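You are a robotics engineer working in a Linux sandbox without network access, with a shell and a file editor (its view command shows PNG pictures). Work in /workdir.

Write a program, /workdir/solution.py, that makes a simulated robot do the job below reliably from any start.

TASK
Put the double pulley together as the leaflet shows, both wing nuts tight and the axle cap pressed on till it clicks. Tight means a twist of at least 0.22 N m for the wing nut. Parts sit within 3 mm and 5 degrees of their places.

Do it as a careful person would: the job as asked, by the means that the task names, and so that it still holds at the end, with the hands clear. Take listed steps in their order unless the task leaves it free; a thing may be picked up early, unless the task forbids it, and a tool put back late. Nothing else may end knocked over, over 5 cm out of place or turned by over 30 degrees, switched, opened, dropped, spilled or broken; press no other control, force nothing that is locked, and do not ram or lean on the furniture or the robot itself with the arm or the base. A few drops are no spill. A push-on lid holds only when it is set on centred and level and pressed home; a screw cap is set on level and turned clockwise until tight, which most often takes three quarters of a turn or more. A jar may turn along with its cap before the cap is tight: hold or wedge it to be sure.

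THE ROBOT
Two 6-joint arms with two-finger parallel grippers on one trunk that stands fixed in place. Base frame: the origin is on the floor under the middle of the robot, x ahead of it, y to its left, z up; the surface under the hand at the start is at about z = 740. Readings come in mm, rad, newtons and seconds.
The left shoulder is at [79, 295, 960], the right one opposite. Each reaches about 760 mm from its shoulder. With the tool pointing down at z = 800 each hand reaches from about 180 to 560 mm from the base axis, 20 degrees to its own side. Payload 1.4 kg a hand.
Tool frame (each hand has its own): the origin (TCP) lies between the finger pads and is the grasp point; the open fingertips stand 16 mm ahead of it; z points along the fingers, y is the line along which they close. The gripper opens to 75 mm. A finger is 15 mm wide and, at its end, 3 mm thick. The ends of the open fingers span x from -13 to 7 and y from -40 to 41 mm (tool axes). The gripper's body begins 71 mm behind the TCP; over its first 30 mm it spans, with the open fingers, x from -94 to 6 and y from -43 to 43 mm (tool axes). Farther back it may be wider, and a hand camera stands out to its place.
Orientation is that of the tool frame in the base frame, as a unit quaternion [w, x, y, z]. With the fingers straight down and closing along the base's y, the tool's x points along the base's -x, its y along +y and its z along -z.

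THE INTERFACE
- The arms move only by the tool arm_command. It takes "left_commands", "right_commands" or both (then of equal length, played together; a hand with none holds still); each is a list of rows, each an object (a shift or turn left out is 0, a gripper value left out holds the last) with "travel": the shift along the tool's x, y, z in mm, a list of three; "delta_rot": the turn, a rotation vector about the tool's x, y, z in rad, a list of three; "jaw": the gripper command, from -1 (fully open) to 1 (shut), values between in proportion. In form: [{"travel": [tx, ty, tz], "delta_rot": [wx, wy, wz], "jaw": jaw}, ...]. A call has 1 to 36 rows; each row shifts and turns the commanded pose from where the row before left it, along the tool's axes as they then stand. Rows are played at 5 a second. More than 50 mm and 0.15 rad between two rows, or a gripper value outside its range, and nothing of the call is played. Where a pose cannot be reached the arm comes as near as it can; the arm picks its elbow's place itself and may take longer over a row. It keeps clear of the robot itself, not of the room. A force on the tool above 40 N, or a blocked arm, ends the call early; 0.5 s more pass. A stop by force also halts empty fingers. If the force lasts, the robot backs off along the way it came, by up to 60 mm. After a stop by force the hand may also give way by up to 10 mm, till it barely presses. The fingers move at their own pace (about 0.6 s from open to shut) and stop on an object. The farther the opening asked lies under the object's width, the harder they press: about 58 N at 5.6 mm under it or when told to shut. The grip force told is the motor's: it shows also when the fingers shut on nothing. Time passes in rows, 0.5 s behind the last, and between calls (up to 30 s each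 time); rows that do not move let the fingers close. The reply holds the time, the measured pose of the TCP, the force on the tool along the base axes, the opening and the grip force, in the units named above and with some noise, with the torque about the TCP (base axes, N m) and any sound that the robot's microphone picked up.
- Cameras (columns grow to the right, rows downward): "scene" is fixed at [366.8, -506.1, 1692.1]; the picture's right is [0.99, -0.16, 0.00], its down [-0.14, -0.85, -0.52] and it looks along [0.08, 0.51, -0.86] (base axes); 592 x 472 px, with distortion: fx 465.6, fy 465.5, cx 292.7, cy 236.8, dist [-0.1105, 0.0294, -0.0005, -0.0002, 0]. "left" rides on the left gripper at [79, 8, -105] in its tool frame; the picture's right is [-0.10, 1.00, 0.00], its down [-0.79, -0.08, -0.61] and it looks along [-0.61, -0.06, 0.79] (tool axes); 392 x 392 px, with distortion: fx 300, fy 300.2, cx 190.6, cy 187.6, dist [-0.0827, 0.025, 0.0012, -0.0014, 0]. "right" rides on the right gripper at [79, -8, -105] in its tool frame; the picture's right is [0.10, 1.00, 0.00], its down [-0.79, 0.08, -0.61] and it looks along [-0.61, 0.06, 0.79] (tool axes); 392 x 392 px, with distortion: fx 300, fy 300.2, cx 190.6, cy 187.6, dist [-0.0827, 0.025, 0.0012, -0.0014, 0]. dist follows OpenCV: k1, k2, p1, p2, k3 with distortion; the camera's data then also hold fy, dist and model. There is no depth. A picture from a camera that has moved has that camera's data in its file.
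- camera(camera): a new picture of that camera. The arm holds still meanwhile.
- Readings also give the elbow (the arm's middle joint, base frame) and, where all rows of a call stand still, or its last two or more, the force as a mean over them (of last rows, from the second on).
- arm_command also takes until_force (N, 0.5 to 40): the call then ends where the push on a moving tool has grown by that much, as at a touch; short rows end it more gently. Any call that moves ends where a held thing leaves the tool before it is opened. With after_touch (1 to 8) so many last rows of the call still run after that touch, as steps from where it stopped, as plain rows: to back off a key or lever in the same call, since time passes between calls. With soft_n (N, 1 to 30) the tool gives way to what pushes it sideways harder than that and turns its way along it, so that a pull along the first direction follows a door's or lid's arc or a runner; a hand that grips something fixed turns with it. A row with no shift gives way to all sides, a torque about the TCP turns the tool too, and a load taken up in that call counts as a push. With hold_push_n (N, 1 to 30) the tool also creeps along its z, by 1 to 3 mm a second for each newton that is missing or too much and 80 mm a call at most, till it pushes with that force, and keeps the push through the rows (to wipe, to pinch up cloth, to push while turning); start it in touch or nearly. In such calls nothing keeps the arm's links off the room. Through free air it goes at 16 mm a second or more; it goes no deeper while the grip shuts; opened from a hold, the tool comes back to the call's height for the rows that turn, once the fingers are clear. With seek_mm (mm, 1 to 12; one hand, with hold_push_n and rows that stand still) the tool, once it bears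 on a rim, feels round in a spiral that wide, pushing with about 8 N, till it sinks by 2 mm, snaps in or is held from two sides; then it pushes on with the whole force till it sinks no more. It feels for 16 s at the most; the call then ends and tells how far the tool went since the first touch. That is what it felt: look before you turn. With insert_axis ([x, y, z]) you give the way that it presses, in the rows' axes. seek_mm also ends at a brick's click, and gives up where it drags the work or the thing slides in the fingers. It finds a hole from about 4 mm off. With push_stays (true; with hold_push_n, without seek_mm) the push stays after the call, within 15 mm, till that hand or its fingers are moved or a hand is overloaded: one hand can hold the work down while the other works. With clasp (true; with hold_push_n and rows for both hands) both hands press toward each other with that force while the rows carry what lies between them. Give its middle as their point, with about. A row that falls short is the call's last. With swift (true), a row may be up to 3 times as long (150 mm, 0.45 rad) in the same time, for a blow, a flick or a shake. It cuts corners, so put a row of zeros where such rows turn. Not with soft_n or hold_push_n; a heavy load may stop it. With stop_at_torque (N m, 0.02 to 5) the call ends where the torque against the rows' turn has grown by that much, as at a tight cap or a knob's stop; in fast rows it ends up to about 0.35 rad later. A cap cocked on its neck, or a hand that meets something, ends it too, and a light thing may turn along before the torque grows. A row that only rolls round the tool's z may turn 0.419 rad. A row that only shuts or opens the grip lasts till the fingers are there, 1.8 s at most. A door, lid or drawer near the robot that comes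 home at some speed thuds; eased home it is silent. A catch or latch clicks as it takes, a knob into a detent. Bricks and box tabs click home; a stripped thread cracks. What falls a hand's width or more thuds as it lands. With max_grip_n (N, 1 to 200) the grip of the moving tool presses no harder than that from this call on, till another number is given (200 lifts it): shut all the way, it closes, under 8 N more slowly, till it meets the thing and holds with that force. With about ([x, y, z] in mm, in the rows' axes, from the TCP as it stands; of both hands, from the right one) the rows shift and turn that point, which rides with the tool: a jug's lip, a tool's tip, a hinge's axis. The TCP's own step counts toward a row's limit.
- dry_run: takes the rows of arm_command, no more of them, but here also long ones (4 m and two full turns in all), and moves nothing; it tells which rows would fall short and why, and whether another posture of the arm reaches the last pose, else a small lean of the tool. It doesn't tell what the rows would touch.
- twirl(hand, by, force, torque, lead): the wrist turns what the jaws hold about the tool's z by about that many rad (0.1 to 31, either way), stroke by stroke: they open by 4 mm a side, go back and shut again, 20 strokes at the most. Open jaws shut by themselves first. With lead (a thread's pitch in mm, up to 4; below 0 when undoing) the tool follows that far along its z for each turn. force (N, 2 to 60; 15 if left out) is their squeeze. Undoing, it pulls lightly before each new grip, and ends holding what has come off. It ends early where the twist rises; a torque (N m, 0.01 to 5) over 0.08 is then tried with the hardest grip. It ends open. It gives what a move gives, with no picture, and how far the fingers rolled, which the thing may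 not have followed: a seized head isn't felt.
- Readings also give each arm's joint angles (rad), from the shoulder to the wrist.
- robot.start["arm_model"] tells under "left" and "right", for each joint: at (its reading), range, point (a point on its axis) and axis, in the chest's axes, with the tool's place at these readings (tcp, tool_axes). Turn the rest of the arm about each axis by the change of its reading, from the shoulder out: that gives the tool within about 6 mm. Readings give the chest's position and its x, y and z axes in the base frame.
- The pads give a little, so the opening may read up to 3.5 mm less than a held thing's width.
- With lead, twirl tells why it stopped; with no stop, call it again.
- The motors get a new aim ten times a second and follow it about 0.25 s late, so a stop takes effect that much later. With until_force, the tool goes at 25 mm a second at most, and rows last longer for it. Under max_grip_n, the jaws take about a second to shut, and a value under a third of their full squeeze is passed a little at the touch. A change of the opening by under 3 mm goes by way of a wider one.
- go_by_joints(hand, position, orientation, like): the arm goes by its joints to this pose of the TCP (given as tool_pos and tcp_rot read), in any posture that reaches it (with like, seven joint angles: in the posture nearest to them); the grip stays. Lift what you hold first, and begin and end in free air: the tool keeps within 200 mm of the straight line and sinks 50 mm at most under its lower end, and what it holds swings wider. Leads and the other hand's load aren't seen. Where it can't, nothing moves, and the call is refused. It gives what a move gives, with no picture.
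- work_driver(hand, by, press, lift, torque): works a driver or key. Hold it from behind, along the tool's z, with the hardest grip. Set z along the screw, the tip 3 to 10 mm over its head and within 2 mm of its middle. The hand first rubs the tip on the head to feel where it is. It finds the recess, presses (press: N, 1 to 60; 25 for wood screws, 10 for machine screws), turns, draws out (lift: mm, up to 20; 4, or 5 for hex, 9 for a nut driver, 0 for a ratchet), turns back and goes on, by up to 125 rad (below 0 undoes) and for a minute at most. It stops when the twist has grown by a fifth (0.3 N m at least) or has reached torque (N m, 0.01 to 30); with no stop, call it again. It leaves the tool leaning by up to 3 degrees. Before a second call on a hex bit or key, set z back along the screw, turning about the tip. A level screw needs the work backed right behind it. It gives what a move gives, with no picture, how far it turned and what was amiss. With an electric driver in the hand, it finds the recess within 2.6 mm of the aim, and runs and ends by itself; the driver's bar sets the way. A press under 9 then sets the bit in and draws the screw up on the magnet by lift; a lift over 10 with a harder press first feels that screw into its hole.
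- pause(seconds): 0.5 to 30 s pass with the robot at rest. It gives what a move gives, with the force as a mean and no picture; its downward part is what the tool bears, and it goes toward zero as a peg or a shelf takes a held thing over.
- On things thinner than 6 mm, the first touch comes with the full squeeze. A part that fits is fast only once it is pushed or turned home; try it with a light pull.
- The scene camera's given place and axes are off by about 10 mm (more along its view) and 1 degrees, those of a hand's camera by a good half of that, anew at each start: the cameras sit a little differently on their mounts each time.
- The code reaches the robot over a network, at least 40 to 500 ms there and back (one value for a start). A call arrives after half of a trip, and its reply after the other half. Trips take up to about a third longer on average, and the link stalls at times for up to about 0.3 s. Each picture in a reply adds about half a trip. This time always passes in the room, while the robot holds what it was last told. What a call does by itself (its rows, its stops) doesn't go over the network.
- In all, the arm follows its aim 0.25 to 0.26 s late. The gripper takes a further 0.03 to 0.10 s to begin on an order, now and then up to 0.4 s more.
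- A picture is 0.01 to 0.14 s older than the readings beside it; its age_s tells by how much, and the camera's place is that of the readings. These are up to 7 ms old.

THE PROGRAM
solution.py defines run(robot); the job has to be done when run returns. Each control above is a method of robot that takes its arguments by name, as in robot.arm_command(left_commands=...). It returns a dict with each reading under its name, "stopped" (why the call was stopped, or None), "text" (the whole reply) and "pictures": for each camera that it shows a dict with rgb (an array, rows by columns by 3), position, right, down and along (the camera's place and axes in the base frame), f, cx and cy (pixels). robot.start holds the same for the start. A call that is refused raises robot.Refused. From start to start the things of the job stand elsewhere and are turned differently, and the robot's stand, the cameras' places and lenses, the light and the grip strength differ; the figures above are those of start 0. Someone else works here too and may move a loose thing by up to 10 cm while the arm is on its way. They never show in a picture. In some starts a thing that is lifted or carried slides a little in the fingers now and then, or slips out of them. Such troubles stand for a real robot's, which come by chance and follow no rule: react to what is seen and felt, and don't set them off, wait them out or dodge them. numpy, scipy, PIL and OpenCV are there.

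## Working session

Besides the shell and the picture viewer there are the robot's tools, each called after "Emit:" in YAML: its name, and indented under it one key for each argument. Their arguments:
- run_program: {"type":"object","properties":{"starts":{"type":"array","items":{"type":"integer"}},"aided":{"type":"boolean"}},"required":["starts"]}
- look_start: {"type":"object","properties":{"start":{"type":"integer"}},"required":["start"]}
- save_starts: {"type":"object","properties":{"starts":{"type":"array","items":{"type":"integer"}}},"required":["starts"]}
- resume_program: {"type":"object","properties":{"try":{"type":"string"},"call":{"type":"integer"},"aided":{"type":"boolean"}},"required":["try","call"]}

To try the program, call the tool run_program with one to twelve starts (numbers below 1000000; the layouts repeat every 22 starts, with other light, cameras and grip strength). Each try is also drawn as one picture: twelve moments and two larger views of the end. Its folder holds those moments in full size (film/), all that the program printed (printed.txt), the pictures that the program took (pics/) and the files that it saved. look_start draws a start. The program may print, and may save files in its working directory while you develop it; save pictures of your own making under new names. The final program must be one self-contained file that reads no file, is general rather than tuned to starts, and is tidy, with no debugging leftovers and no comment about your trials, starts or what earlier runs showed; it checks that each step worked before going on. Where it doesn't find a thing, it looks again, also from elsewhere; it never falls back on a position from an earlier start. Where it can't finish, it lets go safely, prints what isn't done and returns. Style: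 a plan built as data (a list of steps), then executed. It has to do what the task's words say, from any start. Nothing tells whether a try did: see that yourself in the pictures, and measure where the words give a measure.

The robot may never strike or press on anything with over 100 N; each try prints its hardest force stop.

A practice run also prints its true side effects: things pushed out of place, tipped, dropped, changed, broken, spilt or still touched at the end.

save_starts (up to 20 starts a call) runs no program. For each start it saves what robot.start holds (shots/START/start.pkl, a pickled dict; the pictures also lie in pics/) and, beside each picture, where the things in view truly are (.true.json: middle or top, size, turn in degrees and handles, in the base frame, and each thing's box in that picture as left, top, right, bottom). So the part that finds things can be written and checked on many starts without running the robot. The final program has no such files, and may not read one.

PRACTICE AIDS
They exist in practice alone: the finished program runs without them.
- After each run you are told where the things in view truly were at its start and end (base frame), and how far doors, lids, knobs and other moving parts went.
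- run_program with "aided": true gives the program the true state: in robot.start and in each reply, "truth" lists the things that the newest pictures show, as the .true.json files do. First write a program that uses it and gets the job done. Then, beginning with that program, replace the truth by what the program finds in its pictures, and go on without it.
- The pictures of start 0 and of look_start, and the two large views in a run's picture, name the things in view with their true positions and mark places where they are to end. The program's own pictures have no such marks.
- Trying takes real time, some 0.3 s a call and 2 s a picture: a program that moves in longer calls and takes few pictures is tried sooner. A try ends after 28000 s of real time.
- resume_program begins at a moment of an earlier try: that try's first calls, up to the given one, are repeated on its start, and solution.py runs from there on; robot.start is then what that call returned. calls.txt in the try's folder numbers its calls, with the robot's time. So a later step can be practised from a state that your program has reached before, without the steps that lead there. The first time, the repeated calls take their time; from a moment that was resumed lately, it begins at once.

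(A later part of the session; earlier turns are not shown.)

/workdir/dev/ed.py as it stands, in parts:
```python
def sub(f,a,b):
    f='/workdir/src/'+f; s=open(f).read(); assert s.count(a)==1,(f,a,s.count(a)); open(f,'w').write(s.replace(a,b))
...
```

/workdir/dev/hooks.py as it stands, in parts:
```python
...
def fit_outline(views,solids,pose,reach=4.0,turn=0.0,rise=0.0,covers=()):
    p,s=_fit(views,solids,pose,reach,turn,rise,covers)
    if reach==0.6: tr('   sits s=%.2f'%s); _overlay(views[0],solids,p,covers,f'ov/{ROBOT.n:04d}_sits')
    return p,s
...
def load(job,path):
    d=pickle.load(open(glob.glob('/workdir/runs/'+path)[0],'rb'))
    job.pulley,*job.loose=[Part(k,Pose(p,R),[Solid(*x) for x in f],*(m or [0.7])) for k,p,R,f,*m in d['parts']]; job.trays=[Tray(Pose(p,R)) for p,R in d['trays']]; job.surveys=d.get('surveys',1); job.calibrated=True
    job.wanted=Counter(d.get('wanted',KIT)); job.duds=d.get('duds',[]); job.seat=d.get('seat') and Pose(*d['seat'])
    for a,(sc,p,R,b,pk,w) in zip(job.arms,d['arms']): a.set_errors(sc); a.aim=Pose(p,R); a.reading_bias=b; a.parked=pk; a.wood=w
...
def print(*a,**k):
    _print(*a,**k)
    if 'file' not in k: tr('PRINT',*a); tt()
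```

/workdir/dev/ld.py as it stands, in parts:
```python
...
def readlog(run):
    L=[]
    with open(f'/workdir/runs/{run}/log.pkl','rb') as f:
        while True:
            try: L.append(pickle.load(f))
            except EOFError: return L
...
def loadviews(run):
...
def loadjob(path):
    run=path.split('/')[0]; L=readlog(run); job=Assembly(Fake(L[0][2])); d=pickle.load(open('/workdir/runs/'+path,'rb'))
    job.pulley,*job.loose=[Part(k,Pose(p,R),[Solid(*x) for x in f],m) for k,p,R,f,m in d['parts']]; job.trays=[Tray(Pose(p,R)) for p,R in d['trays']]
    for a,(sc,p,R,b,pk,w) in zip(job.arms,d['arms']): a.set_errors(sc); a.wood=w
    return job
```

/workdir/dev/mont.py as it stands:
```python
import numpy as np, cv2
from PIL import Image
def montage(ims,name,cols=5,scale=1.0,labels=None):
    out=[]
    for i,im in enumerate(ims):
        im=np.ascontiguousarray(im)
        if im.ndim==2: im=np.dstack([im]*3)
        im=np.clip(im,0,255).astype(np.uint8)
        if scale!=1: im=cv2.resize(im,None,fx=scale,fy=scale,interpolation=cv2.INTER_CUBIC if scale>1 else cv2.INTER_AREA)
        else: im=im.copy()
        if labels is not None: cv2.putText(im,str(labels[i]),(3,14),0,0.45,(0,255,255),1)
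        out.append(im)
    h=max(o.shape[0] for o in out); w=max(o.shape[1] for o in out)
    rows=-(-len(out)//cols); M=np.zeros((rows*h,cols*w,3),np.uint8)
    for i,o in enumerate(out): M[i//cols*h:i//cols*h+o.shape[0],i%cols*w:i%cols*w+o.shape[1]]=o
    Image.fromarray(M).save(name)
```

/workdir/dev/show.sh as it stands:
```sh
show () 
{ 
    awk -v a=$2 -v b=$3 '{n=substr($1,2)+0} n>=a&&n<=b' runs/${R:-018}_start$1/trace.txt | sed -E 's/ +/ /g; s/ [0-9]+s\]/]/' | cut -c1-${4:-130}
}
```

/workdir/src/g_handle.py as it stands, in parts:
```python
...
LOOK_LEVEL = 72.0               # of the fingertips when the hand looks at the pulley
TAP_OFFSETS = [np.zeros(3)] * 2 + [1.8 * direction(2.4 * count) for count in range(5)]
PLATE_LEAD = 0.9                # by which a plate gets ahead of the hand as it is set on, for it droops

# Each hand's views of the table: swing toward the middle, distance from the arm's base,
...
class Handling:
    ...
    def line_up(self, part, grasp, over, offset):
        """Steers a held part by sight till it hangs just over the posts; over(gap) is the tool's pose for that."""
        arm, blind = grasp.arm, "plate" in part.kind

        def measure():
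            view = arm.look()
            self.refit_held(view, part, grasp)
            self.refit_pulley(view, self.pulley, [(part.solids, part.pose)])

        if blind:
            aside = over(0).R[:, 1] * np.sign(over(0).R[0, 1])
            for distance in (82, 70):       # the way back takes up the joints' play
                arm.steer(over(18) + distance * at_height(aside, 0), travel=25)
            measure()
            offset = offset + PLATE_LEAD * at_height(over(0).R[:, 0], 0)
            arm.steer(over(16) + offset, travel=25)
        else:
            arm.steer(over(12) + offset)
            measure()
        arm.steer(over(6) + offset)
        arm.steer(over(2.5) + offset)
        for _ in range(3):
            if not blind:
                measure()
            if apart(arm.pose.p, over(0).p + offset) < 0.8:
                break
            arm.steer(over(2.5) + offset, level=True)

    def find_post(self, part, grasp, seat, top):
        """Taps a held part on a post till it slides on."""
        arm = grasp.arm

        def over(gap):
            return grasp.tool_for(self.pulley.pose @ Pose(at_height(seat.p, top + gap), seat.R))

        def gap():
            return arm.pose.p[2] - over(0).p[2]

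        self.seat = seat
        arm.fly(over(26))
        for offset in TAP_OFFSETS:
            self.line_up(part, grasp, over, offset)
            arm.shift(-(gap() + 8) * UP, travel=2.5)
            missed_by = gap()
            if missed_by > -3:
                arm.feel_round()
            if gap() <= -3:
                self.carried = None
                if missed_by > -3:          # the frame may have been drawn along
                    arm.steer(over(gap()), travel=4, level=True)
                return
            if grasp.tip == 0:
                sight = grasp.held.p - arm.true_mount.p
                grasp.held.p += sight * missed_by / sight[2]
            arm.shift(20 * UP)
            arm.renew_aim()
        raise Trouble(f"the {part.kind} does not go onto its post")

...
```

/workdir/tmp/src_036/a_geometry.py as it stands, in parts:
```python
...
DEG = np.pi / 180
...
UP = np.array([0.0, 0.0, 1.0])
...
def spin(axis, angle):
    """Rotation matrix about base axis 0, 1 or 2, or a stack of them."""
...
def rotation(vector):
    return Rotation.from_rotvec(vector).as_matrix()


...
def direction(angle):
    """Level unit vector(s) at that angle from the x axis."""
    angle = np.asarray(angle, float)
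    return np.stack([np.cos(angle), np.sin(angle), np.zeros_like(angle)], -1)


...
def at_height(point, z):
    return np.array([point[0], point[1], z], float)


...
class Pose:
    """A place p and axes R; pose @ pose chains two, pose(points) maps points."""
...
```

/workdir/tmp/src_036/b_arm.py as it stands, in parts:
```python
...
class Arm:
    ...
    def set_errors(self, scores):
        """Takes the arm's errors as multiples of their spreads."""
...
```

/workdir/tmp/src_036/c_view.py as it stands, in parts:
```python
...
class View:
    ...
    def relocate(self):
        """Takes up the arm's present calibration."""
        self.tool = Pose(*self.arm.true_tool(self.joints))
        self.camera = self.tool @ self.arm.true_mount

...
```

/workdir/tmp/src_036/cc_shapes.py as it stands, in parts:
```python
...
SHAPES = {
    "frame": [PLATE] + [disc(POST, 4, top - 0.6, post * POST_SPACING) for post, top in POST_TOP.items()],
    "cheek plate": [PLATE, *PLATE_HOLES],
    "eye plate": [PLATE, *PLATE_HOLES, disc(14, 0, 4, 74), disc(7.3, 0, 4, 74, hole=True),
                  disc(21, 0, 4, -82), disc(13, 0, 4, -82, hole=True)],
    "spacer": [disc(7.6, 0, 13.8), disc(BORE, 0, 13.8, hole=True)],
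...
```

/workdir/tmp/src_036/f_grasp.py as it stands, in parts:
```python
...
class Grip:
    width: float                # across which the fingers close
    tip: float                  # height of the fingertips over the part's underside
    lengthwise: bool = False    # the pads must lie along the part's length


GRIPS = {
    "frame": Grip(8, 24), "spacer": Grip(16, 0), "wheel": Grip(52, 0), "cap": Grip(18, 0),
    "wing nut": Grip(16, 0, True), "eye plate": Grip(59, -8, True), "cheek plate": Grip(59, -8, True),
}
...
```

```bash
cd /workdir; cat > dev/t5.py <<'EOF'
import sys,glob,re,numpy as np
import matplotlib; 
rows=[]
def vec(s): return np.array([float(x) for x in s.split()])
for d in sorted(sum([glob.glob(f'/workdir/runs/{r}_*') for r in ('019','023','035','036')],[])):
    T=open(d+'/trace.txt').read().split('\n'); kind=None; tool=None; part=frame=None
    for l in T:
        m=re.match(r'\[(\d+).*?\] line_up (.*?) (left|right) held \[(.*?)\] lean (\d+)',l)
        if m: kind,arm,lean=m.group(2),m.group(3),int(m.group(5)); part=frame=None; continue
        m=re.match(r'\[(\d+).*?\] find_post (.*?) (left|right) held.* ([\d.]+)$',l)
        if m: top=float(m.group(4)); n=0; continue
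        m=re.match(r'\[(\d+).*?\]\s+fit (.*?) \[(.*?)\] (-?[\d.]+) d',l)
        if m and kind:
            if m.group(2)=='frame': frame=(vec(m.group(3)),float(m.group(4)))
            elif m.group(2)==kind: part=vec(m.group(3)); tool0=tool
            continue
        m=re.match(r'\[(\d+).*?\]\s+[lr] (\w+) \d+ \[(.*?)\] h(-?[\d.]+)',l)
        if m:
            before=tool; tool=vec(m.group(3)); h=np.radians(float(m.group(4)))
            if m.group(2)=='find_post' and kind and part is not None and frame is not None:
                u=np.array([np.cos(np.radians(frame[1])),np.sin(np.radians(frame[1]))])
                p=part+tool-tool0; pb=part+before-tool0
                post=min([frame[0][:2]+k*50*u for k in(-1,0,1)],key=lambda q:np.linalg.norm(q-p[:2]))
                rel=pb[:2]-post; a=np.array([np.cos(h),np.sin(h)]); c=np.array([-a[1],a[0]])
                n+=1
                if 'plate' not in kind: rows.append((kind,arm,lean,rel@a,rel@c,p[2]-frame[0][2]-top,frame[0][2]-740,d[-10:],n,np.degrees(h)%360))
                kind=None
import pickle; pickle.dump(rows,open('/workdir/tmp/taps.pkl','wb'))
for k in('spacer','wheel','wing nut','cap'):
    R=[r for r in rows if r[0]==k]; hit=np.array([r[5]<-2 for r in R]); A=np.array([r[3:5] for r in R])
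    print(k,len(R),'hits',hit.sum(),'mean hit',A[hit].mean(0).round(2),'sd',A[hit].std(0).round(2))
    for r in R:
        if r[5]>=-2: print('    miss',r[1],r[2],'along %.2f across %.2f gap %.1f rise %.1f'%r[3:7],r[7],r[8],'h%.0f'%r[9])
EOF
sed -i '/matplotlib/d' dev/t5.py; python dev/t5.py
```

```text
spacer 214 hits 172 mean hit [-0.16  0.05] sd [0.45 0.46]
    miss right 0 along 0.39 across -0.25 gap -0.3 rise -1.5 19_start15 1 h0
    miss right 0 along -0.27 across 0.02 gap 0.5 rise -0.2 19_start16 1 h358
    miss right 0 along -0.21 across 0.43 gap 1.0 rise -0.5 19_start18 1 h358
    miss right 0 along -0.49 across 0.59 gap 0.3 rise -0.5 19_start18 2 h358
    miss right 0 along 0.89 across 0.76 gap -0.2 rise 0.0 19_start18 3 h358
    miss right 1 along 0.78 across 0.40 gap 0.3 rise -1.5 19_start19 1 h165
    miss right 11 along -1.13 across -0.10 gap 5.9 rise -1.5 19_start19 1 h127
    miss right 11 along -0.92 across -0.33 gap 1.4 rise -1.5 19_start19 2 h127
    miss right 11 along -0.64 across -1.30 gap 0.1 rise -1.5 19_start19 3 h127
    miss right 11 along 0.67 across 0.59 gap 0.1 rise -1.5 19_start19 4 h127
    miss left 0 along -0.55 across -0.62 gap 0.3 rise -1.5 019_start2 1 h2
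    miss left 0 along 0.30 across -0.03 gap 0.3 rise -1.5 019_start2 2 h2
    miss left 0 along 0.67 across 0.08 gap -0.6 rise -1.5 019_start2 3 h2
    miss right 0 along 3.38 across -0.30 gap 1.0 rise -0.5 19_start21 1 h356
    miss right 0 along 0.42 across 1.09 gap -0.9 rise 0.5 19_start21 1 h4
    miss right 0 along 1.41 across -0.07 gap -0.4 rise 0.3 19_start21 2 h4
    miss right 0 along 0.91 across -0.44 gap 0.1 rise 0.7 19_start21 3 h4
    miss right 0 along 0.25 across -0.41 gap -0.5 rise 1.5 19_start26 1 h154
    miss left 1 along 0.26 across 0.55 gap 1.3 rise -1.5 19_start34 1 h358
    miss right 0 along 0.21 across -0.52 gap 2.6 rise 0.8 019_start7 1 h162
    miss left 1 along 0.46 across 0.23 gap 3.1 rise -0.6 23_start44 1 h195
    miss right 0 along 0.69 across 0.13 gap -0.1 rise 1.3 23_start45 1 h359
    miss right 0 along -1.03 across 0.92 gap 1.2 rise 0.4 23_start45 1 h1
    miss left 0 along -0.51 across -1.32 gap 1.0 rise -1.4 23_start52 1 h356
    miss right 1 along 0.11 across 0.29 gap -0.6 rise -1.5 23_start52 1 h354
    miss right 0 along 1.00 across 0.53 gap 3.1 rise -1.5 23_start55 1 h7
    miss right 0 along -0.71 across 0.23 gap -0.5 rise -0.8 23_start55 1 h6
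    miss right 0 along 0.91 across 0.58 gap 0.6 rise 0.2 23_start57 1 h357
    miss right 0 along 0.09 across -0.90 gap 0.4 rise 0.2 23_start57 1 h357
    miss right 0 along 0.43 across 0.27 gap -0.2 rise -0.7 23_start61 1 h164
    miss right 0 along 1.61 across 1.08 gap -0.1 rise -1.2 23_start61 1 h358
    miss right 0 along -0.03 across 0.50 gap 0.9 rise -1.1 35_start64 1 h4
    miss right 0 along -0.08 across -0.68 gap 1.1 rise 0.4 35_start65 1 h155
    miss right 0 along -0.57 across 0.23 gap -0.5 rise 0.0 35_start69 1 h357
    miss right 0 along 0.08 across 0.96 gap -0.6 rise -1.0 35_start72 1 h2
    miss left 1 along 0.75 across 0.02 gap 1.9 rise 0.3 36_start75 1 h192
    miss right 0 along 0.47 across -0.76 gap 0.5 rise 0.0 36_start76 1 h165
    miss right 0 along 0.68 across 0.26 gap 0.3 rise -0.6 36_start76 1 h358
    miss right 0 along -0.28 across 0.09 gap 0.0 rise 0.1 36_start79 1 h359
    miss right 0 along 1.65 across 0.26 gap 0.4 rise 0.3 36_start79 1 h357
    miss right 0 along 0.60 across -0.70 gap 0.2 rise -0.8 36_start80 1 h4
    miss right 0 along -0.46 across 1.21 gap 2.5 rise -1.0 36_start85 1 h358
wheel 105 hits 76 mean hit [-0.28 -0.01] sd [0.44 0.47]
    miss right 0 along 0.78 across 0.46 gap 1.5 rise -0.4 19_start18 1 h73
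    miss right 0 along 1.08 across -0.30 gap 1.3 rise 0.2 19_start21 1 h70
    miss right 1 along 0.08 across 0.95 gap 1.1 rise 0.5 19_start21 1 h356
    miss right 1 along -0.74 across -0.16 gap -0.8 rise 0.5 19_start21 2 h356
    miss right 1 along 0.66 across 0.44 gap 1.1 rise 0.7 19_start21 3 h356
    miss right 1 along -1.17 across -0.18 gap -1.0 rise 0.7 19_start21 4 h356
    miss right 1 along -1.24 across -0.62 gap 6.6 rise -0.2 19_start26 1 h94
    miss right 1 along 0.26 across 0.41 gap -0.6 rise 1.2 19_start26 2 h94
    miss left 0 along 0.48 across 0.13 gap 1.6 rise -1.5 19_start34 1 h254
    miss right 0 along -0.90 across 0.54 gap 6.0 rise -1.5 23_start44 1 h76
    miss right 0 along 0.19 across 0.31 gap 0.7 rise 1.5 23_start45 1 h359
    miss right 0 along 0.02 across -0.64 gap 0.8 rise 1.0 23_start45 2 h360
    miss left 0 along 0.97 across 0.57 gap 1.6 rise -1.0 23_start49 1 h252
    miss left 0 along 0.13 across -0.66 gap 1.7 rise -0.5 23_start49 1 h359
    miss right 0 along 0.63 across -0.51 gap 1.7 rise -1.5 23_start50 1 h0
    miss right 0 along 1.56 across -1.65 gap 1.6 rise -1.0 23_start55 1 h80
    miss right 0 along 0.14 across 1.00 gap 2.3 rise -1.3 23_start57 1 h114
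    miss right 1 along 0.49 across 0.42 gap 1.9 rise 0.2 35_start62 1 h358
    miss right 0 along 0.75 across 0.62 gap 2.7 rise -0.5 35_start65 1 h106
    miss right 0 along 0.88 across 0.26 gap 3.4 rise -1.0 35_start67 1 h107
    miss right 0 along 1.37 across 0.47 gap 1.6 rise 0.3 35_start67 1 h356
    miss right 0 along 1.68 across -0.96 gap 2.4 rise -0.7 35_start69 1 h99
    miss left 1 along 0.73 across -0.38 gap 2.4 rise -0.8 35_start73 1 h254
    miss right 0 along 0.31 across 0.06 gap 2.2 rise -1.2 36_start76 1 h111
    miss right 0 along 0.40 across 0.43 gap 2.1 rise -1.3 36_start77 1 h98
    miss right 0 along 0.21 across -0.34 gap 1.7 rise -0.5 36_start79 1 h109
    miss right 0 along 0.07 across -0.46 gap -0.5 rise -1.5 36_start81 1 h81
    miss right 0 along 0.62 across 0.52 gap 1.3 rise -0.3 36_start82 1 h72
    miss right 0 along 0.45 across 0.89 gap 1.8 rise -1.2 36_start85 1 h0
wing nut 127 hits 70 mean hit [-0.19  0.02] sd [0.61 0.52]
    miss right 0 along 0.44 across 0.22 gap -0.0 rise -1.5 19_start15 1 h118
    miss right 0 along 0.31 across -0.26 gap -0.1 rise -1.5 19_start15 2 h118
    miss right 0 along 0.33 across 0.59 gap 0.8 rise -0.8 019_start2 1 h126
    miss right 1 along -0.16 across -0.17 gap 2.0 rise 0.5 19_start26 1 h122
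    miss right 1 along -0.32 across -0.00 gap -0.3 rise 1.0 19_start26 2 h122
    miss right 1 along -0.72 across -0.64 gap -0.7 rise 1.5 19_start26 3 h122
    miss right 1 along 1.17 across -0.24 gap 0.8 rise 1.0 19_start26 4 h122
    miss right 0 along -0.05 across 0.48 gap 0.4 rise 1.2 019_start7 1 h126
    miss right 0 along 1.49 across -0.06 gap -0.2 rise 1.5 019_start7 2 h127
    miss right 0 along -0.41 across -0.96 gap -0.6 rise 0.3 019_start7 2 h116
    miss right 0 along 0.24 across -1.02 gap 4.5 rise 0.5 019_start7 3 h116
    miss right 0 along 0.99 across 1.40 gap 1.3 rise -1.2 019_start9 1 h117
    miss left 0 along -0.89 across 1.76 gap 0.4 rise 0.9 23_start45 1 h14
    miss right 0 along -0.01 across -0.46 gap -0.0 rise 1.5 23_start45 1 h126
    miss right 0 along -0.59 across 0.10 gap 1.4 rise -1.3 23_start47 1 h117
    miss right 0 along -0.21 across 0.24 gap 1.6 rise -1.0 23_start47 1 h126
    miss right 0 along -0.09 across -0.04 gap 0.5 rise 0.0 23_start54 1 h117
    miss right 0 along 0.49 across 0.26 gap 0.4 rise 0.2 23_start54 1 h125
    miss right 11 along 0.70 across -0.10 gap 0.4 rise -1.0 23_start55 1 h125
    miss right 11 along -0.71 across 0.39 gap 0.0 rise -0.8 23_start55 2 h124
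    miss right 11 along -0.08 across -2.27 gap 0.2 rise -0.7 23_start55 3 h124
    miss right 11 along 2.45 across -0.55 gap 0.8 rise -1.1 23_start55 4 h124
    miss right 11 along -0.39 across 0.57 gap -1.2 rise -0.9 23_start55 5 h124
    miss right 6 along -0.04 across 0.53 gap 1.1 rise -1.0 23_start56 1 h116
    miss right 0 along -0.08 across 0.39 gap 0.6 rise -1.0 23_start61 1 h118
    miss right 0 along 0.39 across -0.62 gap 0.2 rise 0.7 35_start62 1 h127
    miss right 0 along -1.89 across -2.43 gap 0.4 rise -1.5 35_start63 1 h115
    miss right 0 along 0.42 across -0.42 gap 4.0 rise -1.5 35_start64 2 h115
    miss right 0 along 0.31 across 0.32 gap 0.1 rise 1.5 35_start65 1 h125
    miss right 0 along 0.30 across -0.46 gap 0.6 rise 1.1 35_start65 1 h115
    miss right 0 along -0.43 across 1.24 gap 0.1 rise 0.9 35_start65 2 h115
    miss right 0 along -0.15 across 0.57 gap 0.7 rise -1.0 35_start68 1 h125
    miss right 0 along 0.42 across -1.46 gap 0.7 rise 0.5 35_start69 1 h127
    miss right 0 along 0.37 across -0.74 gap 1.0 rise -0.5 35_start69 1 h118
    miss right 6 along -0.12 across 0.83 gap -0.4 rise 0.8 35_start70 1 h117
    miss right 6 along -0.43 across -0.96 gap -0.7 rise 1.3 35_start70 2 h118
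    miss right 6 along -0.33 across -0.44 gap -0.7 rise 1.2 35_start70 3 h118
    miss right 0 along 0.61 across -0.32 gap -0.6 rise -0.1 35_start71 1 h117
    miss right 0 along -0.03 across -0.04 gap 1.6 rise 0.0 35_start71 1 h126
    miss left 6 along 0.25 across -0.65 gap -0.2 rise 0.2 36_start74 1 h16
    miss right 0 along 0.16 across -0.79 gap 1.6 rise -1.2 36_start75 1 h116
    miss right 0 along 0.92 across 0.74 gap 0.3 rise 0.0 36_start75 1 h126
    miss right 6 along 0.50 across 0.18 gap 0.6 rise -0.8 36_start76 1 h118
    miss right 6 along 0.28 across 0.41 gap 0.8 rise -1.3 36_start76 2 h118
    miss right 6 along -0.85 across -2.22 gap -0.2 rise -0.8 36_start76 3 h118
    miss right 6 along 1.65 across 0.68 gap -0.4 rise -0.5 36_start76 4 h118
    miss right 6 along 0.47 across 0.19 gap 1.1 rise -1.5 36_start78 1 h118
    miss right 6 along 0.84 across 0.57 gap 0.9 rise -1.5 36_start78 2 h117
    miss right 6 along -1.14 across -1.64 gap 0.2 rise -1.5 36_start78 3 h117
    miss right 6 along 1.68 across 1.44 gap -0.4 rise -1.5 36_start78 4 h118
    miss right 0 along -0.64 across 0.28 gap 0.5 rise 0.2 36_start78 1 h125
    miss right 0 along -0.18 across -0.02 gap 0.9 rise -1.3 36_start80 1 h116
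    miss right 0 along -0.10 across 0.28 gap 0.8 rise -1.0 36_start80 1 h126
    miss right 0 along 0.63 across 0.38 gap -0.1 rise -0.9 36_start80 2 h126
    miss right 1 along -0.15 across -0.28 gap -1.8 rise -1.5 36_start81 1 h127
    miss right 0 along 0.38 across -0.41 gap -0.8 rise -0.7 36_start83 1 h127
    miss left 0 along -0.34 across -0.52 gap 0.3 rise -1.5 36_start84 1 h24
cap 47 hits 42 mean hit [-0.23  0.04] sd [0.44 0.58]
    miss right 0 along -0.19 across 1.19 gap 1.0 rise 1.2 19_start26 1 h353
    miss right 1 along 0.09 across 0.30 gap 4.0 rise -1.3 19_start34 1 h355
    miss right 0 along 0.30 across 0.79 gap 1.4 rise 0.0 36_start79 1 h357
    miss right 0 along -0.62 across 0.61 gap 0.6 rise -0.8 36_start82 1 h360
    miss right 0 along 0.27 across 0.49 gap 1.6 rise -1.0 36_start84 1 h0
```

View /workdir/runs/036_start84/ov/0290_spacer.jpg

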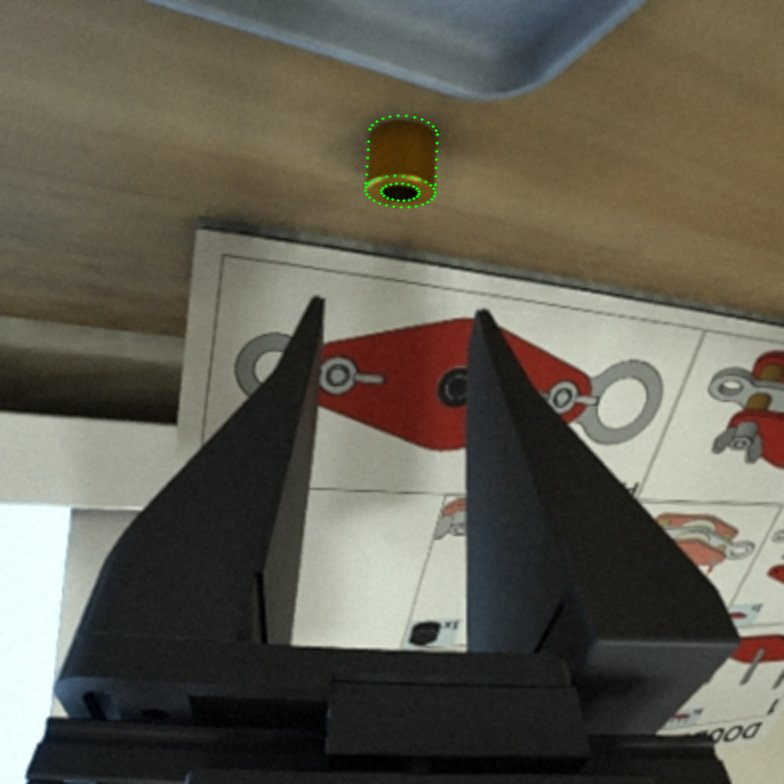

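```bash
cd /workdir; cat > tmp/lg.py <<'EOF'
import pickle,numpy as np
from scipy.optimize import minimize
rows=pickle.load(open('tmp/taps.pkl','rb'))
for ks in(['spacer'],['wheel'],['wing nut'],['cap'],['spacer','wheel','cap'],['spacer','wheel','cap','wing nut']):
    R=[r for r in rows if r[0] in ks]; hit=np.array([r[5]<-2 for r in R]); A=np.array([r[3:5] for r in R]); lean=np.array([r[2] for r in R])
    def nll(x,A=A,hit=hit):
        d=np.linalg.norm(A-x[:2],axis=1); p=1/(1+np.exp((d-x[2])/abs(x[3]))); p=p.clip(1e-4,1-1e-4)
        return -np.sum(np.where(hit,np.log(p),np.log(1-p)))
    f=minimize(nll,[0,0,1,.4],method='Nelder-Mead'); 
    p=lambda c:np.mean(1/(1+np.exp((np.linalg.norm(A+c-f.x[:2],axis=1)-f.x[2])/abs(f.x[3]))))
    print(ks,len(R),f.x.round(2),'p now %.2f, shifted -0.3 %.2f, -0.5 %.2f'%(p(0),p([-.3,0]),p([-.5,0])),'lean>3 hits',hit[lean>3].sum(),'/',(lean>3).sum())
EOF
python tmp/lg.py
```

```text
['spacer'] 214 [-0.42 -0.03  1.35  0.39] p now 0.80, shifted -0.3 0.83, -0.5 0.82 lean>3 hits 1 / 5
['wheel'] 105 [-0.54 -0.01  1.11  0.26] p now 0.72, shifted -0.3 0.78, -0.5 0.78 lean>3 hits 0 / 0
['wing nut'] 127 [-1.44  0.17  1.74  0.69] p now 0.55, shifted -0.3 0.63, -0.5 0.67 lean>3 hits 4 / 22
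['cap'] 47 [ 5.36201650e+05 -3.17135290e+07  3.17180635e+07  7.20000000e-01] p now 0.89, shifted -0.3 0.89, -0.5 0.89 lean>3 hits 0 / 0
['spacer', 'wheel', 'cap'] 366 [-0.5  -0.06  1.34  0.37] p now 0.79, shifted -0.3 0.83, -0.5 0.82 lean>3 hits 1 / 5
['spacer', 'wheel', 'cap', 'wing nut'] 493 [-0.66 -0.04  1.42  0.48] p now 0.73, shifted -0.3 0.78, -0.5 0.79 lean>3 hits 5 / 27
```

```bash
cd /workdir; python - <<'EOF'
import pickle,numpy as np
rows=pickle.load(open('tmp/taps.pkl','rb'))
for r in rows:
    if r[2]>3: print(r[0],r[1],r[2],'along %.2f across %.2f gap %.1f rise %.1f'%r[3:7],r[7],r[8],'h%.0f'%r[9],'HIT' if r[5]<-2 else '')
EOF
python - <<'EOF'
import cv2,numpy as np
F=['036_start76/ov/0512_wingnut.jpg','036_start76/ov/0552_wingnut.jpg','036_start78/ov/0420_wingnut.jpg','036_start78/ov/0467_wingnut.jpg']
import glob
ims=[cv2.resize(cv2.imread('/workdir/runs/'+f)[190:400,280:490],None,fx=2,fy=2,interpolation=cv2.INTER_CUBIC) for f in F]
cv2.imwrite('/workdir/tmp/a.png',np.vstack([np.hstack(ims[:2]),np.hstack(ims[2:])]))
EOF
```

```text
spacer right 11 along -1.13 across -0.10 gap 5.9 rise -1.5 19_start19 1 h127 
spacer right 11 along -0.92 across -0.33 gap 1.4 rise -1.5 19_start19 2 h127 
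spacer right 11 along -0.64 across -1.30 gap 0.1 rise -1.5 19_start19 3 h127 
spacer right 11 along 0.67 across 0.59 gap 0.1 rise -1.5 19_start19 4 h127 
spacer right 11 along -1.46 across 0.58 gap -7.8 rise -1.5 19_start19 5 h127 HIT
wing nut right 6 along -2.32 across -0.98 gap -3.4 rise -0.8 19_start34 1 h127 HIT
wing nut left 6 along 0.24 across 0.13 gap -3.6 rise -1.1 23_start52 1 h24 HIT
wing nut right 11 along 0.70 across -0.10 gap 0.4 rise -1.0 23_start55 1 h125 
wing nut right 11 along -0.71 across 0.39 gap 0.0 rise -0.8 23_start55 2 h124 
wing nut right 11 along -0.08 across -2.27 gap 0.2 rise -0.7 23_start55 3 h124 
wing nut right 11 along 2.45 across -0.55 gap 0.8 rise -1.1 23_start55 4 h124 
wing nut right 11 along -0.39 across 0.57 gap -1.2 rise -0.9 23_start55 5 h124 
wing nut right 6 along -0.04 across 0.53 gap 1.1 rise -1.0 23_start56 1 h116 
wing nut right 6 along -0.12 across 0.83 gap -0.4 rise 0.8 35_start70 1 h117 
wing nut right 6 along -0.43 across -0.96 gap -0.7 rise 1.3 35_start70 2 h118 
wing nut right 6 along -0.33 across -0.44 gap -0.7 rise 1.2 35_start70 3 h118 
wing nut left 6 along 0.25 across -0.65 gap -0.2 rise 0.2 36_start74 1 h16 
wing nut right 6 along 0.50 across 0.18 gap 0.6 rise -0.8 36_start76 1 h118 
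wing nut right 6 along 0.28 across 0.41 gap 0.8 rise -1.3 36_start76 2 h118 
wing nut right 6 along -0.85 across -2.22 gap -0.2 rise -0.8 36_start76 3 h118 
wing nut right 6 along 1.65 across 0.68 gap -0.4 rise -0.5 36_start76 4 h118 
wing nut right 6 along -1.92 across -0.11 gap -3.9 rise -1.0 36_start76 5 h118 HIT
wing nut right 6 along 0.47 across 0.19 gap 1.1 rise -1.5 36_start78 1 h118 
wing nut right 6 along 0.84 across 0.57 gap 0.9 rise -1.5 36_start78 2 h117 
wing nut right 6 along -1.14 across -1.64 gap 0.2 rise -1.5 36_start78 3 h117 
wing nut right 6 along 1.68 across 1.44 gap -0.4 rise -1.5 36_start78 4 h118 
wing nut right 6 along -2.09 across 0.06 gap -4.6 rise -1.5 36_start78 5 h118 HIT
```

View /workdir/tmp/a.png

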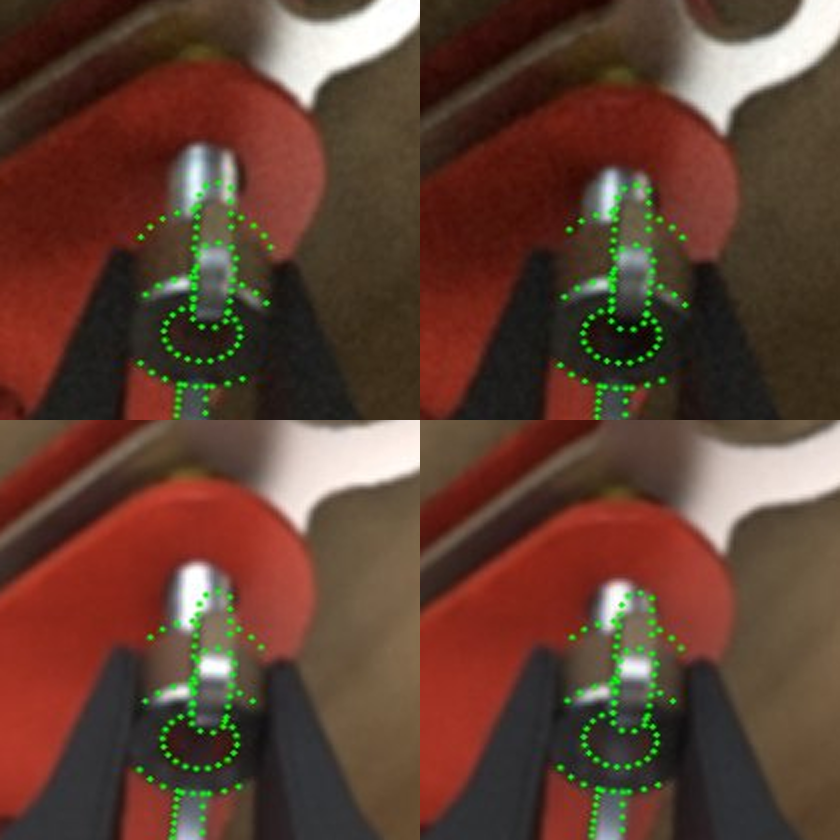

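```bash
cd /workdir; cat > dev/t6.py <<'EOF'
exec(open('/workdir/dev/ld.py').read())
import re
def vec(s): return np.array([float(x) for x in s.split()])
for run in sys.argv[1:]:
    arms,V,_=loadviews(run); job=loadjob(f'{run}/ck_90.pkl')
    for a,b in zip(arms.values(),job.arms): a.set_errors(b.scores); a.wood=b.wood
    V={v.call:v for v in V}; kind=None; seen=0
    for l in open(f'runs/{run}/trace.txt'):
        m=re.match(r'\[(\d+).*?\] (line_up|find_post|pick_up) (.*?) (left|right) held \[(.*?)\] lean (\d+)',l)
        if m: kind,lean=(m.group(3),int(m.group(6))) if m.group(2)=='line_up' else (None,0); seen=0; continue
        m=re.match(r'\[(\d+).*?\]\s+fit (.*?) \[(.*?)\] (-?[\d.]+) d',l)
        if m and m.group(2)==kind and (kind=='wing nut' or lean>3) and 'WIDE' not in l:
            seen+=1
            if seen!=2: continue
            v=V[int(m.group(1))]; v.relocate(); P=Pose(vec(m.group(3)),spin(2,float(m.group(4))*DEG)); h=v.tool.heading; y=direction(h+np.pi/2); out=[]
            for t in range(-12,13,2):
                R=rotation(-t*DEG*y); G=Pose(P.p+11*UP-R@(11*UP),R@P.R)
                p,s=fit_outline([v],SHAPES[kind],G,(3,1),6*DEG*(kind=='wing nut')); out.append((s,t,(p.p-P.p)@direction(h)))
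            b=max(out); print(run,m.group(1),kind,'lean',lean,'tool lean %.1f'%np.degrees(np.arcsin(v.tool.R[:,2]@direction(h))),'best tilt',b[1],'shift %.1f'%b[2],' '.join('%.0f'%(100*o[0]) for o in out),flush=True)
EOF
python dev/t6.py 036_start76 036_start78 035_start70 023_start55 019_start19 036_start80 036_start74
```

```text
036_start76 387 wing nut lean 0 tool lean -0.2 best tilt -4 shift 0.0 52 55 56 60 60 58 60 58 56 56 55 55 55
036_start76 512 wing nut lean 6 tool lean 6.6 best tilt 2 shift 0.1 49 50 51 54 55 57 58 58 56 54 52 52 52
036_start76 521 wing nut lean 6 tool lean 6.3 best tilt 0 shift 0.0 49 49 52 53 54 58 60 59 57 56 54 54 54
036_start76 530 wing nut lean 6 tool lean 6.4 best tilt 0 shift 0.0 48 51 52 55 54 57 59 58 57 57 54 55 55
036_start76 539 wing nut lean 6 tool lean 6.5 best tilt 2 shift 0.0 48 50 50 53 55 56 58 59 58 57 54 55 55
036_start76 548 wing nut lean 6 tool lean 6.3 best tilt 0 shift 0.1 49 49 50 53 55 55 57 56 55 54 54 53 50
036_start78 420 wing nut lean 6 tool lean 6.3 best tilt 2 shift 0.4 48 49 55 57 56 57 57 58 58 57 56 53 53
036_start78 429 wing nut lean 6 tool lean 6.4 best tilt 2 shift 0.2 50 52 56 58 57 58 59 60 59 57 57 55 54
036_start78 443 wing nut lean 6 tool lean 6.1 best tilt 2 shift 0.1 50 50 53 56 54 55 56 56 56 55 54 54 53
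036_start78 452 wing nut lean 6 tool lean 6.5 best tilt 4 shift 0.8 50 51 53 57 57 56 58 58 58 56 55 55 55
036_start78 465 wing nut lean 6 tool lean 6.5 best tilt 2 shift 0.2 48 49 52 56 56 56 57 58 58 57 57 56 56
036_start78 507 wing nut lean 0 tool lean -0.3 best tilt -6 shift -1.4 54 53 56 57 56 55 55 54 51 53 52 50 50
035_start70 367 wing nut lean 6 tool lean 6.1 best tilt 4 shift 0.8 50 49 51 55 56 55 55 55 56 55 53 53 53
035_start70 378 wing nut lean 6 tool lean 5.7 best tilt 4 shift 0.9 49 49 52 56 57 57 57 57 58 55 53 52 51
035_start70 392 wing nut lean 6 tool lean 6.0 best tilt -6 shift -0.7 51 50 52 55 54 54 53 52 52 51 52 51 52
035_start70 442 wing nut lean 0 tool lean -0.3 best tilt -4 shift -1.0 47 50 52 53 54 53 53 52 52 52 50 49 48
023_start55 598 wing nut lean 0 tool lean 0.1 best tilt -4 shift -1.2 49 50 54 55 56 56 53 51 51 50 49 48 48
023_start55 622 wing nut lean 11 tool lean 11.4 best tilt -4 shift -0.9 53 55 55 58 60 58 57 56 54 54 54 53 51
023_start55 633 wing nut lean 11 tool lean 11.0 best tilt -6 shift -0.3 49 50 52 55 55 55 55 55 55 53 51 50 48
023_start55 644 wing nut lean 11 tool lean 11.2 best tilt 0 shift 0.2 51 52 52 55 56 57 57 56 56 55 54 52 50
023_start55 658 wing nut lean 11 tool lean 11.2 best tilt 2 shift 0.4 49 50 51 53 54 54 56 56 54 53 51 50 48
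023_start55 672 wing nut lean 11 tool lean 11.0 best tilt 2 shift 0.7 50 50 52 55 55 54 55 57 56 53 51 50 48
019_start19 267 spacer lean 11 tool lean 10.7 best tilt -6 shift -2.7 40 42 48 52 50 45 46 47 48 47 42 42 44
019_start19 279 spacer lean 11 tool lean 11.0 best tilt 0 shift 0.5 45 44 46 52 65 73 74 67 63 56 50 46 41
019_start19 286 spacer lean 11 tool lean 10.8 best tilt 0 shift 0.5 52 51 50 52 62 73 74 64 60 53 45 41 39
019_start19 293 spacer lean 11 tool lean 10.8 best tilt 0 shift 0.5 49 52 52 54 61 72 72 62 57 50 41 37 40
019_start19 302 spacer lean 11 tool lean 10.9 best tilt 0 shift -0.0 51 54 54 57 63 72 74 66 60 53 44 38 39
019_start19 475 wing nut lean 0 tool lean 0.0 best tilt -6 shift -1.2 47 49 51 52 51 49 49 48 47 45 44 42 42
019_start19 502 wing nut lean 0 tool lean -0.4 best tilt -4 shift -0.8 48 49 48 49 51 50 50 47 48 47 46 46 46
036_start80 418 wing nut lean 0 tool lean 0.2 best tilt -2 shift -0.5 55 56 56 57 56 58 56 55 55 54 53 52 51
036_start80 451 wing nut lean 0 tool lean 0.2 best tilt -2 shift -0.5 51 52 52 54 52 54 53 52 51 50 50 49 48
036_start80 460 wing nut lean 0 tool lean 0.1 best tilt -6 shift -0.7 52 50 50 53 51 51 51 51 51 51 48 48 49
036_start74 504 wing nut lean 6 tool lean 6.1 best tilt -6 shift -0.7 49 49 55 57 56 56 55 55 56 55 51 48 47
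036_start74 536 wing nut lean 0 tool lean 0.3 best tilt -2 shift -0.4 52 52 54 56 54 56 55 54 54 53 52 52 52
```

```bash
cd /workdir; cat > tmp/k.py <<'EOF'
exec(open('/workdir/dev/ld.py').read())
for run in sorted(os.path.basename(p) for p in glob.glob('runs/01[3-7]*')):
    try: L=readlog(run)
    except Exception as e: print(run,e); continue
    T=[t for n,k,x in L for t in (x.get('truth') or []) if t['name']=='wing nut']
    if T: print(run,len(L),T[-1]); 
EOF
python tmp/k.py | cut -c1-500 | tail -5; . dev/show.sh; a=$(grep "wring" runs/036_start81/trace.txt | head -1 | sed -E 's/\[([0-9]+).*/\1/'); R=036 show 81 $((a-6)) $((a+16)) 190
```

```text
013_start9 403 {'name': 'wing nut', 'centre': [623.0, -230.0, 754.0], 'size': [38.0, 16.0, 20.0], 'yaw': -121.0, 'tilt': 0, 'foot_top_z': [744.0, 764.0]}
014_start4 88 {'name': 'wing nut', 'centre': [629.0, -9.0, 750.0], 'size': [38.0, 16.0, 20.0], 'yaw': -64.0, 'tilt': 0, 'foot_top_z': [740.0, 760.0]}
015_start4 86 {'name': 'wing nut', 'centre': [629.0, -9.0, 750.0], 'size': [38.0, 16.0, 20.0], 'yaw': -64.0, 'tilt': 0, 'foot_top_z': [740.0, 760.0]}
016_start4 34 {'name': 'wing nut', 'centre': [629.0, -9.0, 750.0], 'size': [38.0, 16.0, 20.0], 'yaw': -64.0, 'tilt': 0, 'foot_top_z': [740.0, 760.0]}
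017_start4 237 {'name': 'wing nut', 'centre': [299.0, 57.0, 790.0], 'size': [38.0, 16.0, 20.0], 'yaw': 126.0, 'tilt': 0, 'foot_top_z': [780.0, 800.0]}
[462] l twist 17 [301.52 52.11 801.54] h-135.0 lag [ 1.21 2.29 -2.29] F [-1.5 0.4 -1. ] Mz 0.05 w 14.6 
[463] l twist 13 [297.77 49.34 800.98] h44.7 lag [-2.51 -0.37 -2.96] F [-0.2 -1.3 0.1] Mz 0.0 w 51.7 
[464] l twist 17 [300.79 51.34 800.63] h-135.2 lag [ 0.51 1.49 -3.4 ] F [ 0.3 0.8 -0.1] Mz 0.03 w 14.6 
[465] l twist 13 [298.79 48.35 801.27] h44.6 lag [-1.51 -1.37 -2.88] F [ 0.6 -0.8 0.1] Mz -0.03 w 51.7 
[466] l twist 17 [301.53 51.59 800.81] h-134.4 lag [ 1.21 1.79 -3.31] F [0.2 0.3 1.1] Mz 0.07 w 14.6 
[467] l twist 13 [297.33 48.54 801.17] h45.2 lag [-2.91 -1.17 -2.97] F [0.6 0.1 0. ] Mz -0.01 w 51.5 
[468] l twist 17 [298.06 50.52 801.2 ] h-14.5 lag [0. 0. 0.] F [0.3 0.7 0.5] Mz -0.03 w 13.9 stopped in row 8 (left hand): the torque grew by the amount asked; the commanded pose is now the 
[468] wring -0.8057182463015217 0.04
[469] l wring 2 [298.16 50.52 801.2 ] h-14.5 lag [0.1 0. 0. ] F [0.5 0.8 0.8] Mz 0.0 w 13.9 
[470] l wring 2 [297.6 50.54 801.15] h-17.8 lag [-0.4 0. 0.1] F [0. 0.4 0.2] Mz 0.18 w 13.9 
[471] l wring 2 [298.1 50.4 800.96] h-23.4 lag [ 0.2 -0.2 0.1] F [-0.6 -0.2 2.8] Mz 0.21 w 13.9 
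[472] l wring 2 [297.88 50.56 801.1 ] h-29.2 lag [ 0.1 -0.1 0.5] F [-0.2 -1.6 -0.3] Mz 0.24 w 13.9 
[473] l wring 2 [297.98 51.1 800.86] h-34.5 lag [0.3 0.4 0.5] F [-0.3 0.8 -1.1] Mz 0.31 w 13.9 
[474] l wring 2 [298.22 50.83 800.85] h-37.6 lag [0.6 0.1 0.6] F [ 2.1 -0.6 2.5] Mz 0.3 w 13.9 
[475] l wring 2 [298.16 50.86 800.82] h-41.1 lag [0.6 0.1 0.7] F [1.4 0.2 2.7] Mz 0.28 w 13.9 
[476] l wring 2 [298.17 50.9 800.85] h-45.4 lag [0.7 0.1 0.9] F [ 1.4 -0.1 0.7] Mz 0.28 w 13.9 
[477] l wring 2 [298.3 51.04 800.8 ] h-49.5 lag [0.9 0.2 1. ] F [ 1.6 -1.4 1.1] Mz 0.3 w 13.9 
[478] l wring 2 [298.43 51.27 800.78] h-53.3 lag [1.1 0.4 1.1] F [3.1 0.7 2. ] Mz 0.32 w 13.9 
[479] l wring 2 [298.38 51.39 800.73] h-55.8 lag [1.1 0.5 1.1] F [ 1.3 -0.7 2.4] Mz 0.36 w 13.9 
[480] l relax 2 [298.71 51.87 800.75] h-55.4 lag [0.3 0.5 0. ] F [-0.5 -0.3 1. ] Mz 0.02 w 13.9 
[481] l tighten 2 [298.71 51.78 800.76] h-55.4 lag [0.3 0.4 0. ] F [0.2 0.2 0.2] Mz -0.03 w 51.8 
[482] l tighten 4 [298.33 52.12 828.7 ] h-55.4 lag [-0.1 1.1 -4.1] F [-0.2 1.4 -0.5] Mz -0.04 w 51.8 
[483] r relax 2 [301.51 -98.95 760.57] h89.6 lag [ 0.1 -0.9 -0.2] F [0.3 0.4 0. ] Mz -0.02 w 40.7 
[484] r tighten 2 [301.31 -98.84 760.56] h89.6 lag [-0.1 -0.8 -0.2] F [-0.6 -0.6 -0.1] Mz 0.04 w 60.7 
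```

```bash
cd /workdir; cat > tmp/e.py <<'EOF'
exec(open('/workdir/dev/ed.py').read())
sub('g_handle.py','''TAP_OFFSETS = [np.zeros(3)] * 2 + [1.8 * direction(2.4 * count) for count in range(5)]
PLATE_LEAD = 0.9                # by which a plate gets ahead of the hand as it is set on, for it droops
''','''
# Where a part is tapped on a post, ahead and aside as the camera looks; depth is what it sees least well.
TAP_OFFSETS = [(0, 0), (0, 0), (-1.4, 0), (1.5, 0), (-0.5, 1.6), (-0.5, -1.6), (-2.5, 0)]
''')
sub('g_handle.py','''            offset = offset + PLATE_LEAD * at_height(over(0).R[:, 0], 0)
''','')
sub('g_handle.py','''        for offset in TAP_OFFSETS:
            self.line_up(part, grasp, over, offset)
''','''        for ahead, aside in TAP_OFFSETS:
            self.line_up(part, grasp, over, spin(2, over(0).heading) @ [ahead - GRIPS[part.kind].lead, aside, 0])
''')
sub('f_grasp.py','''    lengthwise: bool = False    # the pads must lie along the part's length
''','''    lengthwise: bool = False    # the pads must lie along the part's length
    lead: float = 0.35          # by which the part gets ahead of the hand as it is set on a post
''')
sub('f_grasp.py','''    "wing nut": Grip(16, 0, True), "eye plate": Grip(59, -8, True), "cheek plate": Grip(59, -8, True),''',
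'''    "wing nut": Grip(16, 0, True, 0.9), "eye plate": Grip(59, -8, True, 0.9), "cheek plate": Grip(59, -8, True, 0.9),''')
EOF
python tmp/e.py; grep -n "PLATE_LEAD" src/*.py dev/hooks.py; sed -n 1,20p src/g_handle.py; cat src/*.py > tmp/clean.py; python -m pyflakes tmp/clean.py; awk 'length>130' tmp/clean.py; wc tmp/clean.py; python - <<'EOF'
import ast,re
s=open('/workdir/tmp/clean.py').read(); t=ast.parse(s)
names=[n.name for n in ast.walk(t) if isinstance(n,(ast.FunctionDef,ast.ClassDef))]+[x.id for n in t.body if isinstance(n,ast.Assign) for y in n.targets for x in ast.walk(y) if isinstance(x,ast.Name)]
print('unused:',[n for n in set(names) if len(re.findall(r'\b'+n+r'\b',s))<2])
EOF
```

```text
# --------------------------------------------------------------------------- handling parts

WORK_SPOT, WORK_HALF = np.array([300.0, 0.0, TABLE]), np.array([58.0, 132.0])
HOVER = 32.0                    # height over a grasp from which the part is looked at
LOOK_LEVEL = 72.0               # of the fingertips when the hand looks at the pulley

# Where a part is tapped on a post, ahead and aside as the camera looks; depth is what it sees least well.
TAP_OFFSETS = [(0, 0), (0, 0), (-1.4, 0), (1.5, 0), (-0.5, 1.6), (-0.5, -1.6), (-2.5, 0)]

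# Each hand's views of the table: swing toward the middle, distance from the arm's base,
# height, turn of the camera toward the middle, and lean of the fingers.
SURVEY = [
    (-50, 320, 860, 45, 0), (-30, 440, 900, 85, 0), (-20, 540, 860, 85, 20), (-10, 500, 860, 85, 20),
    (0, 500, 860, 85, 20), (10, 540, 860, 85, 20), (30, 540, 900, 85, 20), (40, 380, 900, 85, 0),
    (10, 380, 900, 85, 0), (-10, 320, 900, 85, 0), (-20, 220, 900, 0, 0), (-20, 440, 900, 0, 38),
    (-10, 540, 900, 0, 38), (10, 540, 900, 0, 38), (15, 400, 900, 0, 0), (50, 330, 890, 0, 0),
    (40, 260, 900, -45, 0), (30, 380, 860, -85, 0), (20, 540, 860, -85, 20), (-20, 500, 900, -85, 20),
    (0, 320, 900, -85, 0), (-30, 320, 900, -85, 0),
 1726  9793 81883 tmp/clean.py
unused: ['run', '__call__', '__add__', '__matmul__']
python3.13: No module named pyflakes
```

```bash
cd /workdir; cat > dev/lint.py <<'EOF'
import symtable,builtins,sys,re,ast
s=open(sys.argv[1]).read(); top=symtable.symtable(s,'x','exec'); G={x.get_name() for x in top.get_symbols() if x.is_assigned() or x.is_imported() or x.is_namespace()}
def walk(t):
    for x in t.get_symbols():
        n=x.get_name()
        if x.is_global() and x.is_referenced() and n not in G and not hasattr(builtins,n): print('undefined',n,t.get_name())
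        if t.get_type()=='function' and x.is_local() and not x.is_referenced() and not n.startswith(('_','.')) and n!='self' and not any(n in c.get_identifiers() for c in t.get_children()): print('unused',n,t.get_name())
    for c in t.get_children(): walk(c)
walk(top)
print('unused globals',[n for n in G if len(re.findall(r'\b'+n+r'\b',s))<2])
EOF
cat src/*.py > solution.py; python dev/lint.py solution.py; grep -n "open(\|pickle\|import os\|truth" solution.py; rm -rf tmp/src_037; cp -r src tmp/src_037; md5sum solution.py
```

```text
unused turn steps_to
unused eye visible_edges
unused rows fit_outline
unused sharp bores_in
unused z place_of
unused smallest patches
unused largest patches
unused labels patches
unused sign genexpr
unused outline best_fit
unused place part_round
unused z adjust
unused table calibrate
unused arms sightings
unused pose turned
unused robot __init__
unused but obstacles
unused shown refit
unused start start_nut
unused inward hold_ring
unused tips hold_ring
unused globals ['run']
c0eeba75c8e6c6d8938a1574ec7fddaf  solution.py
```

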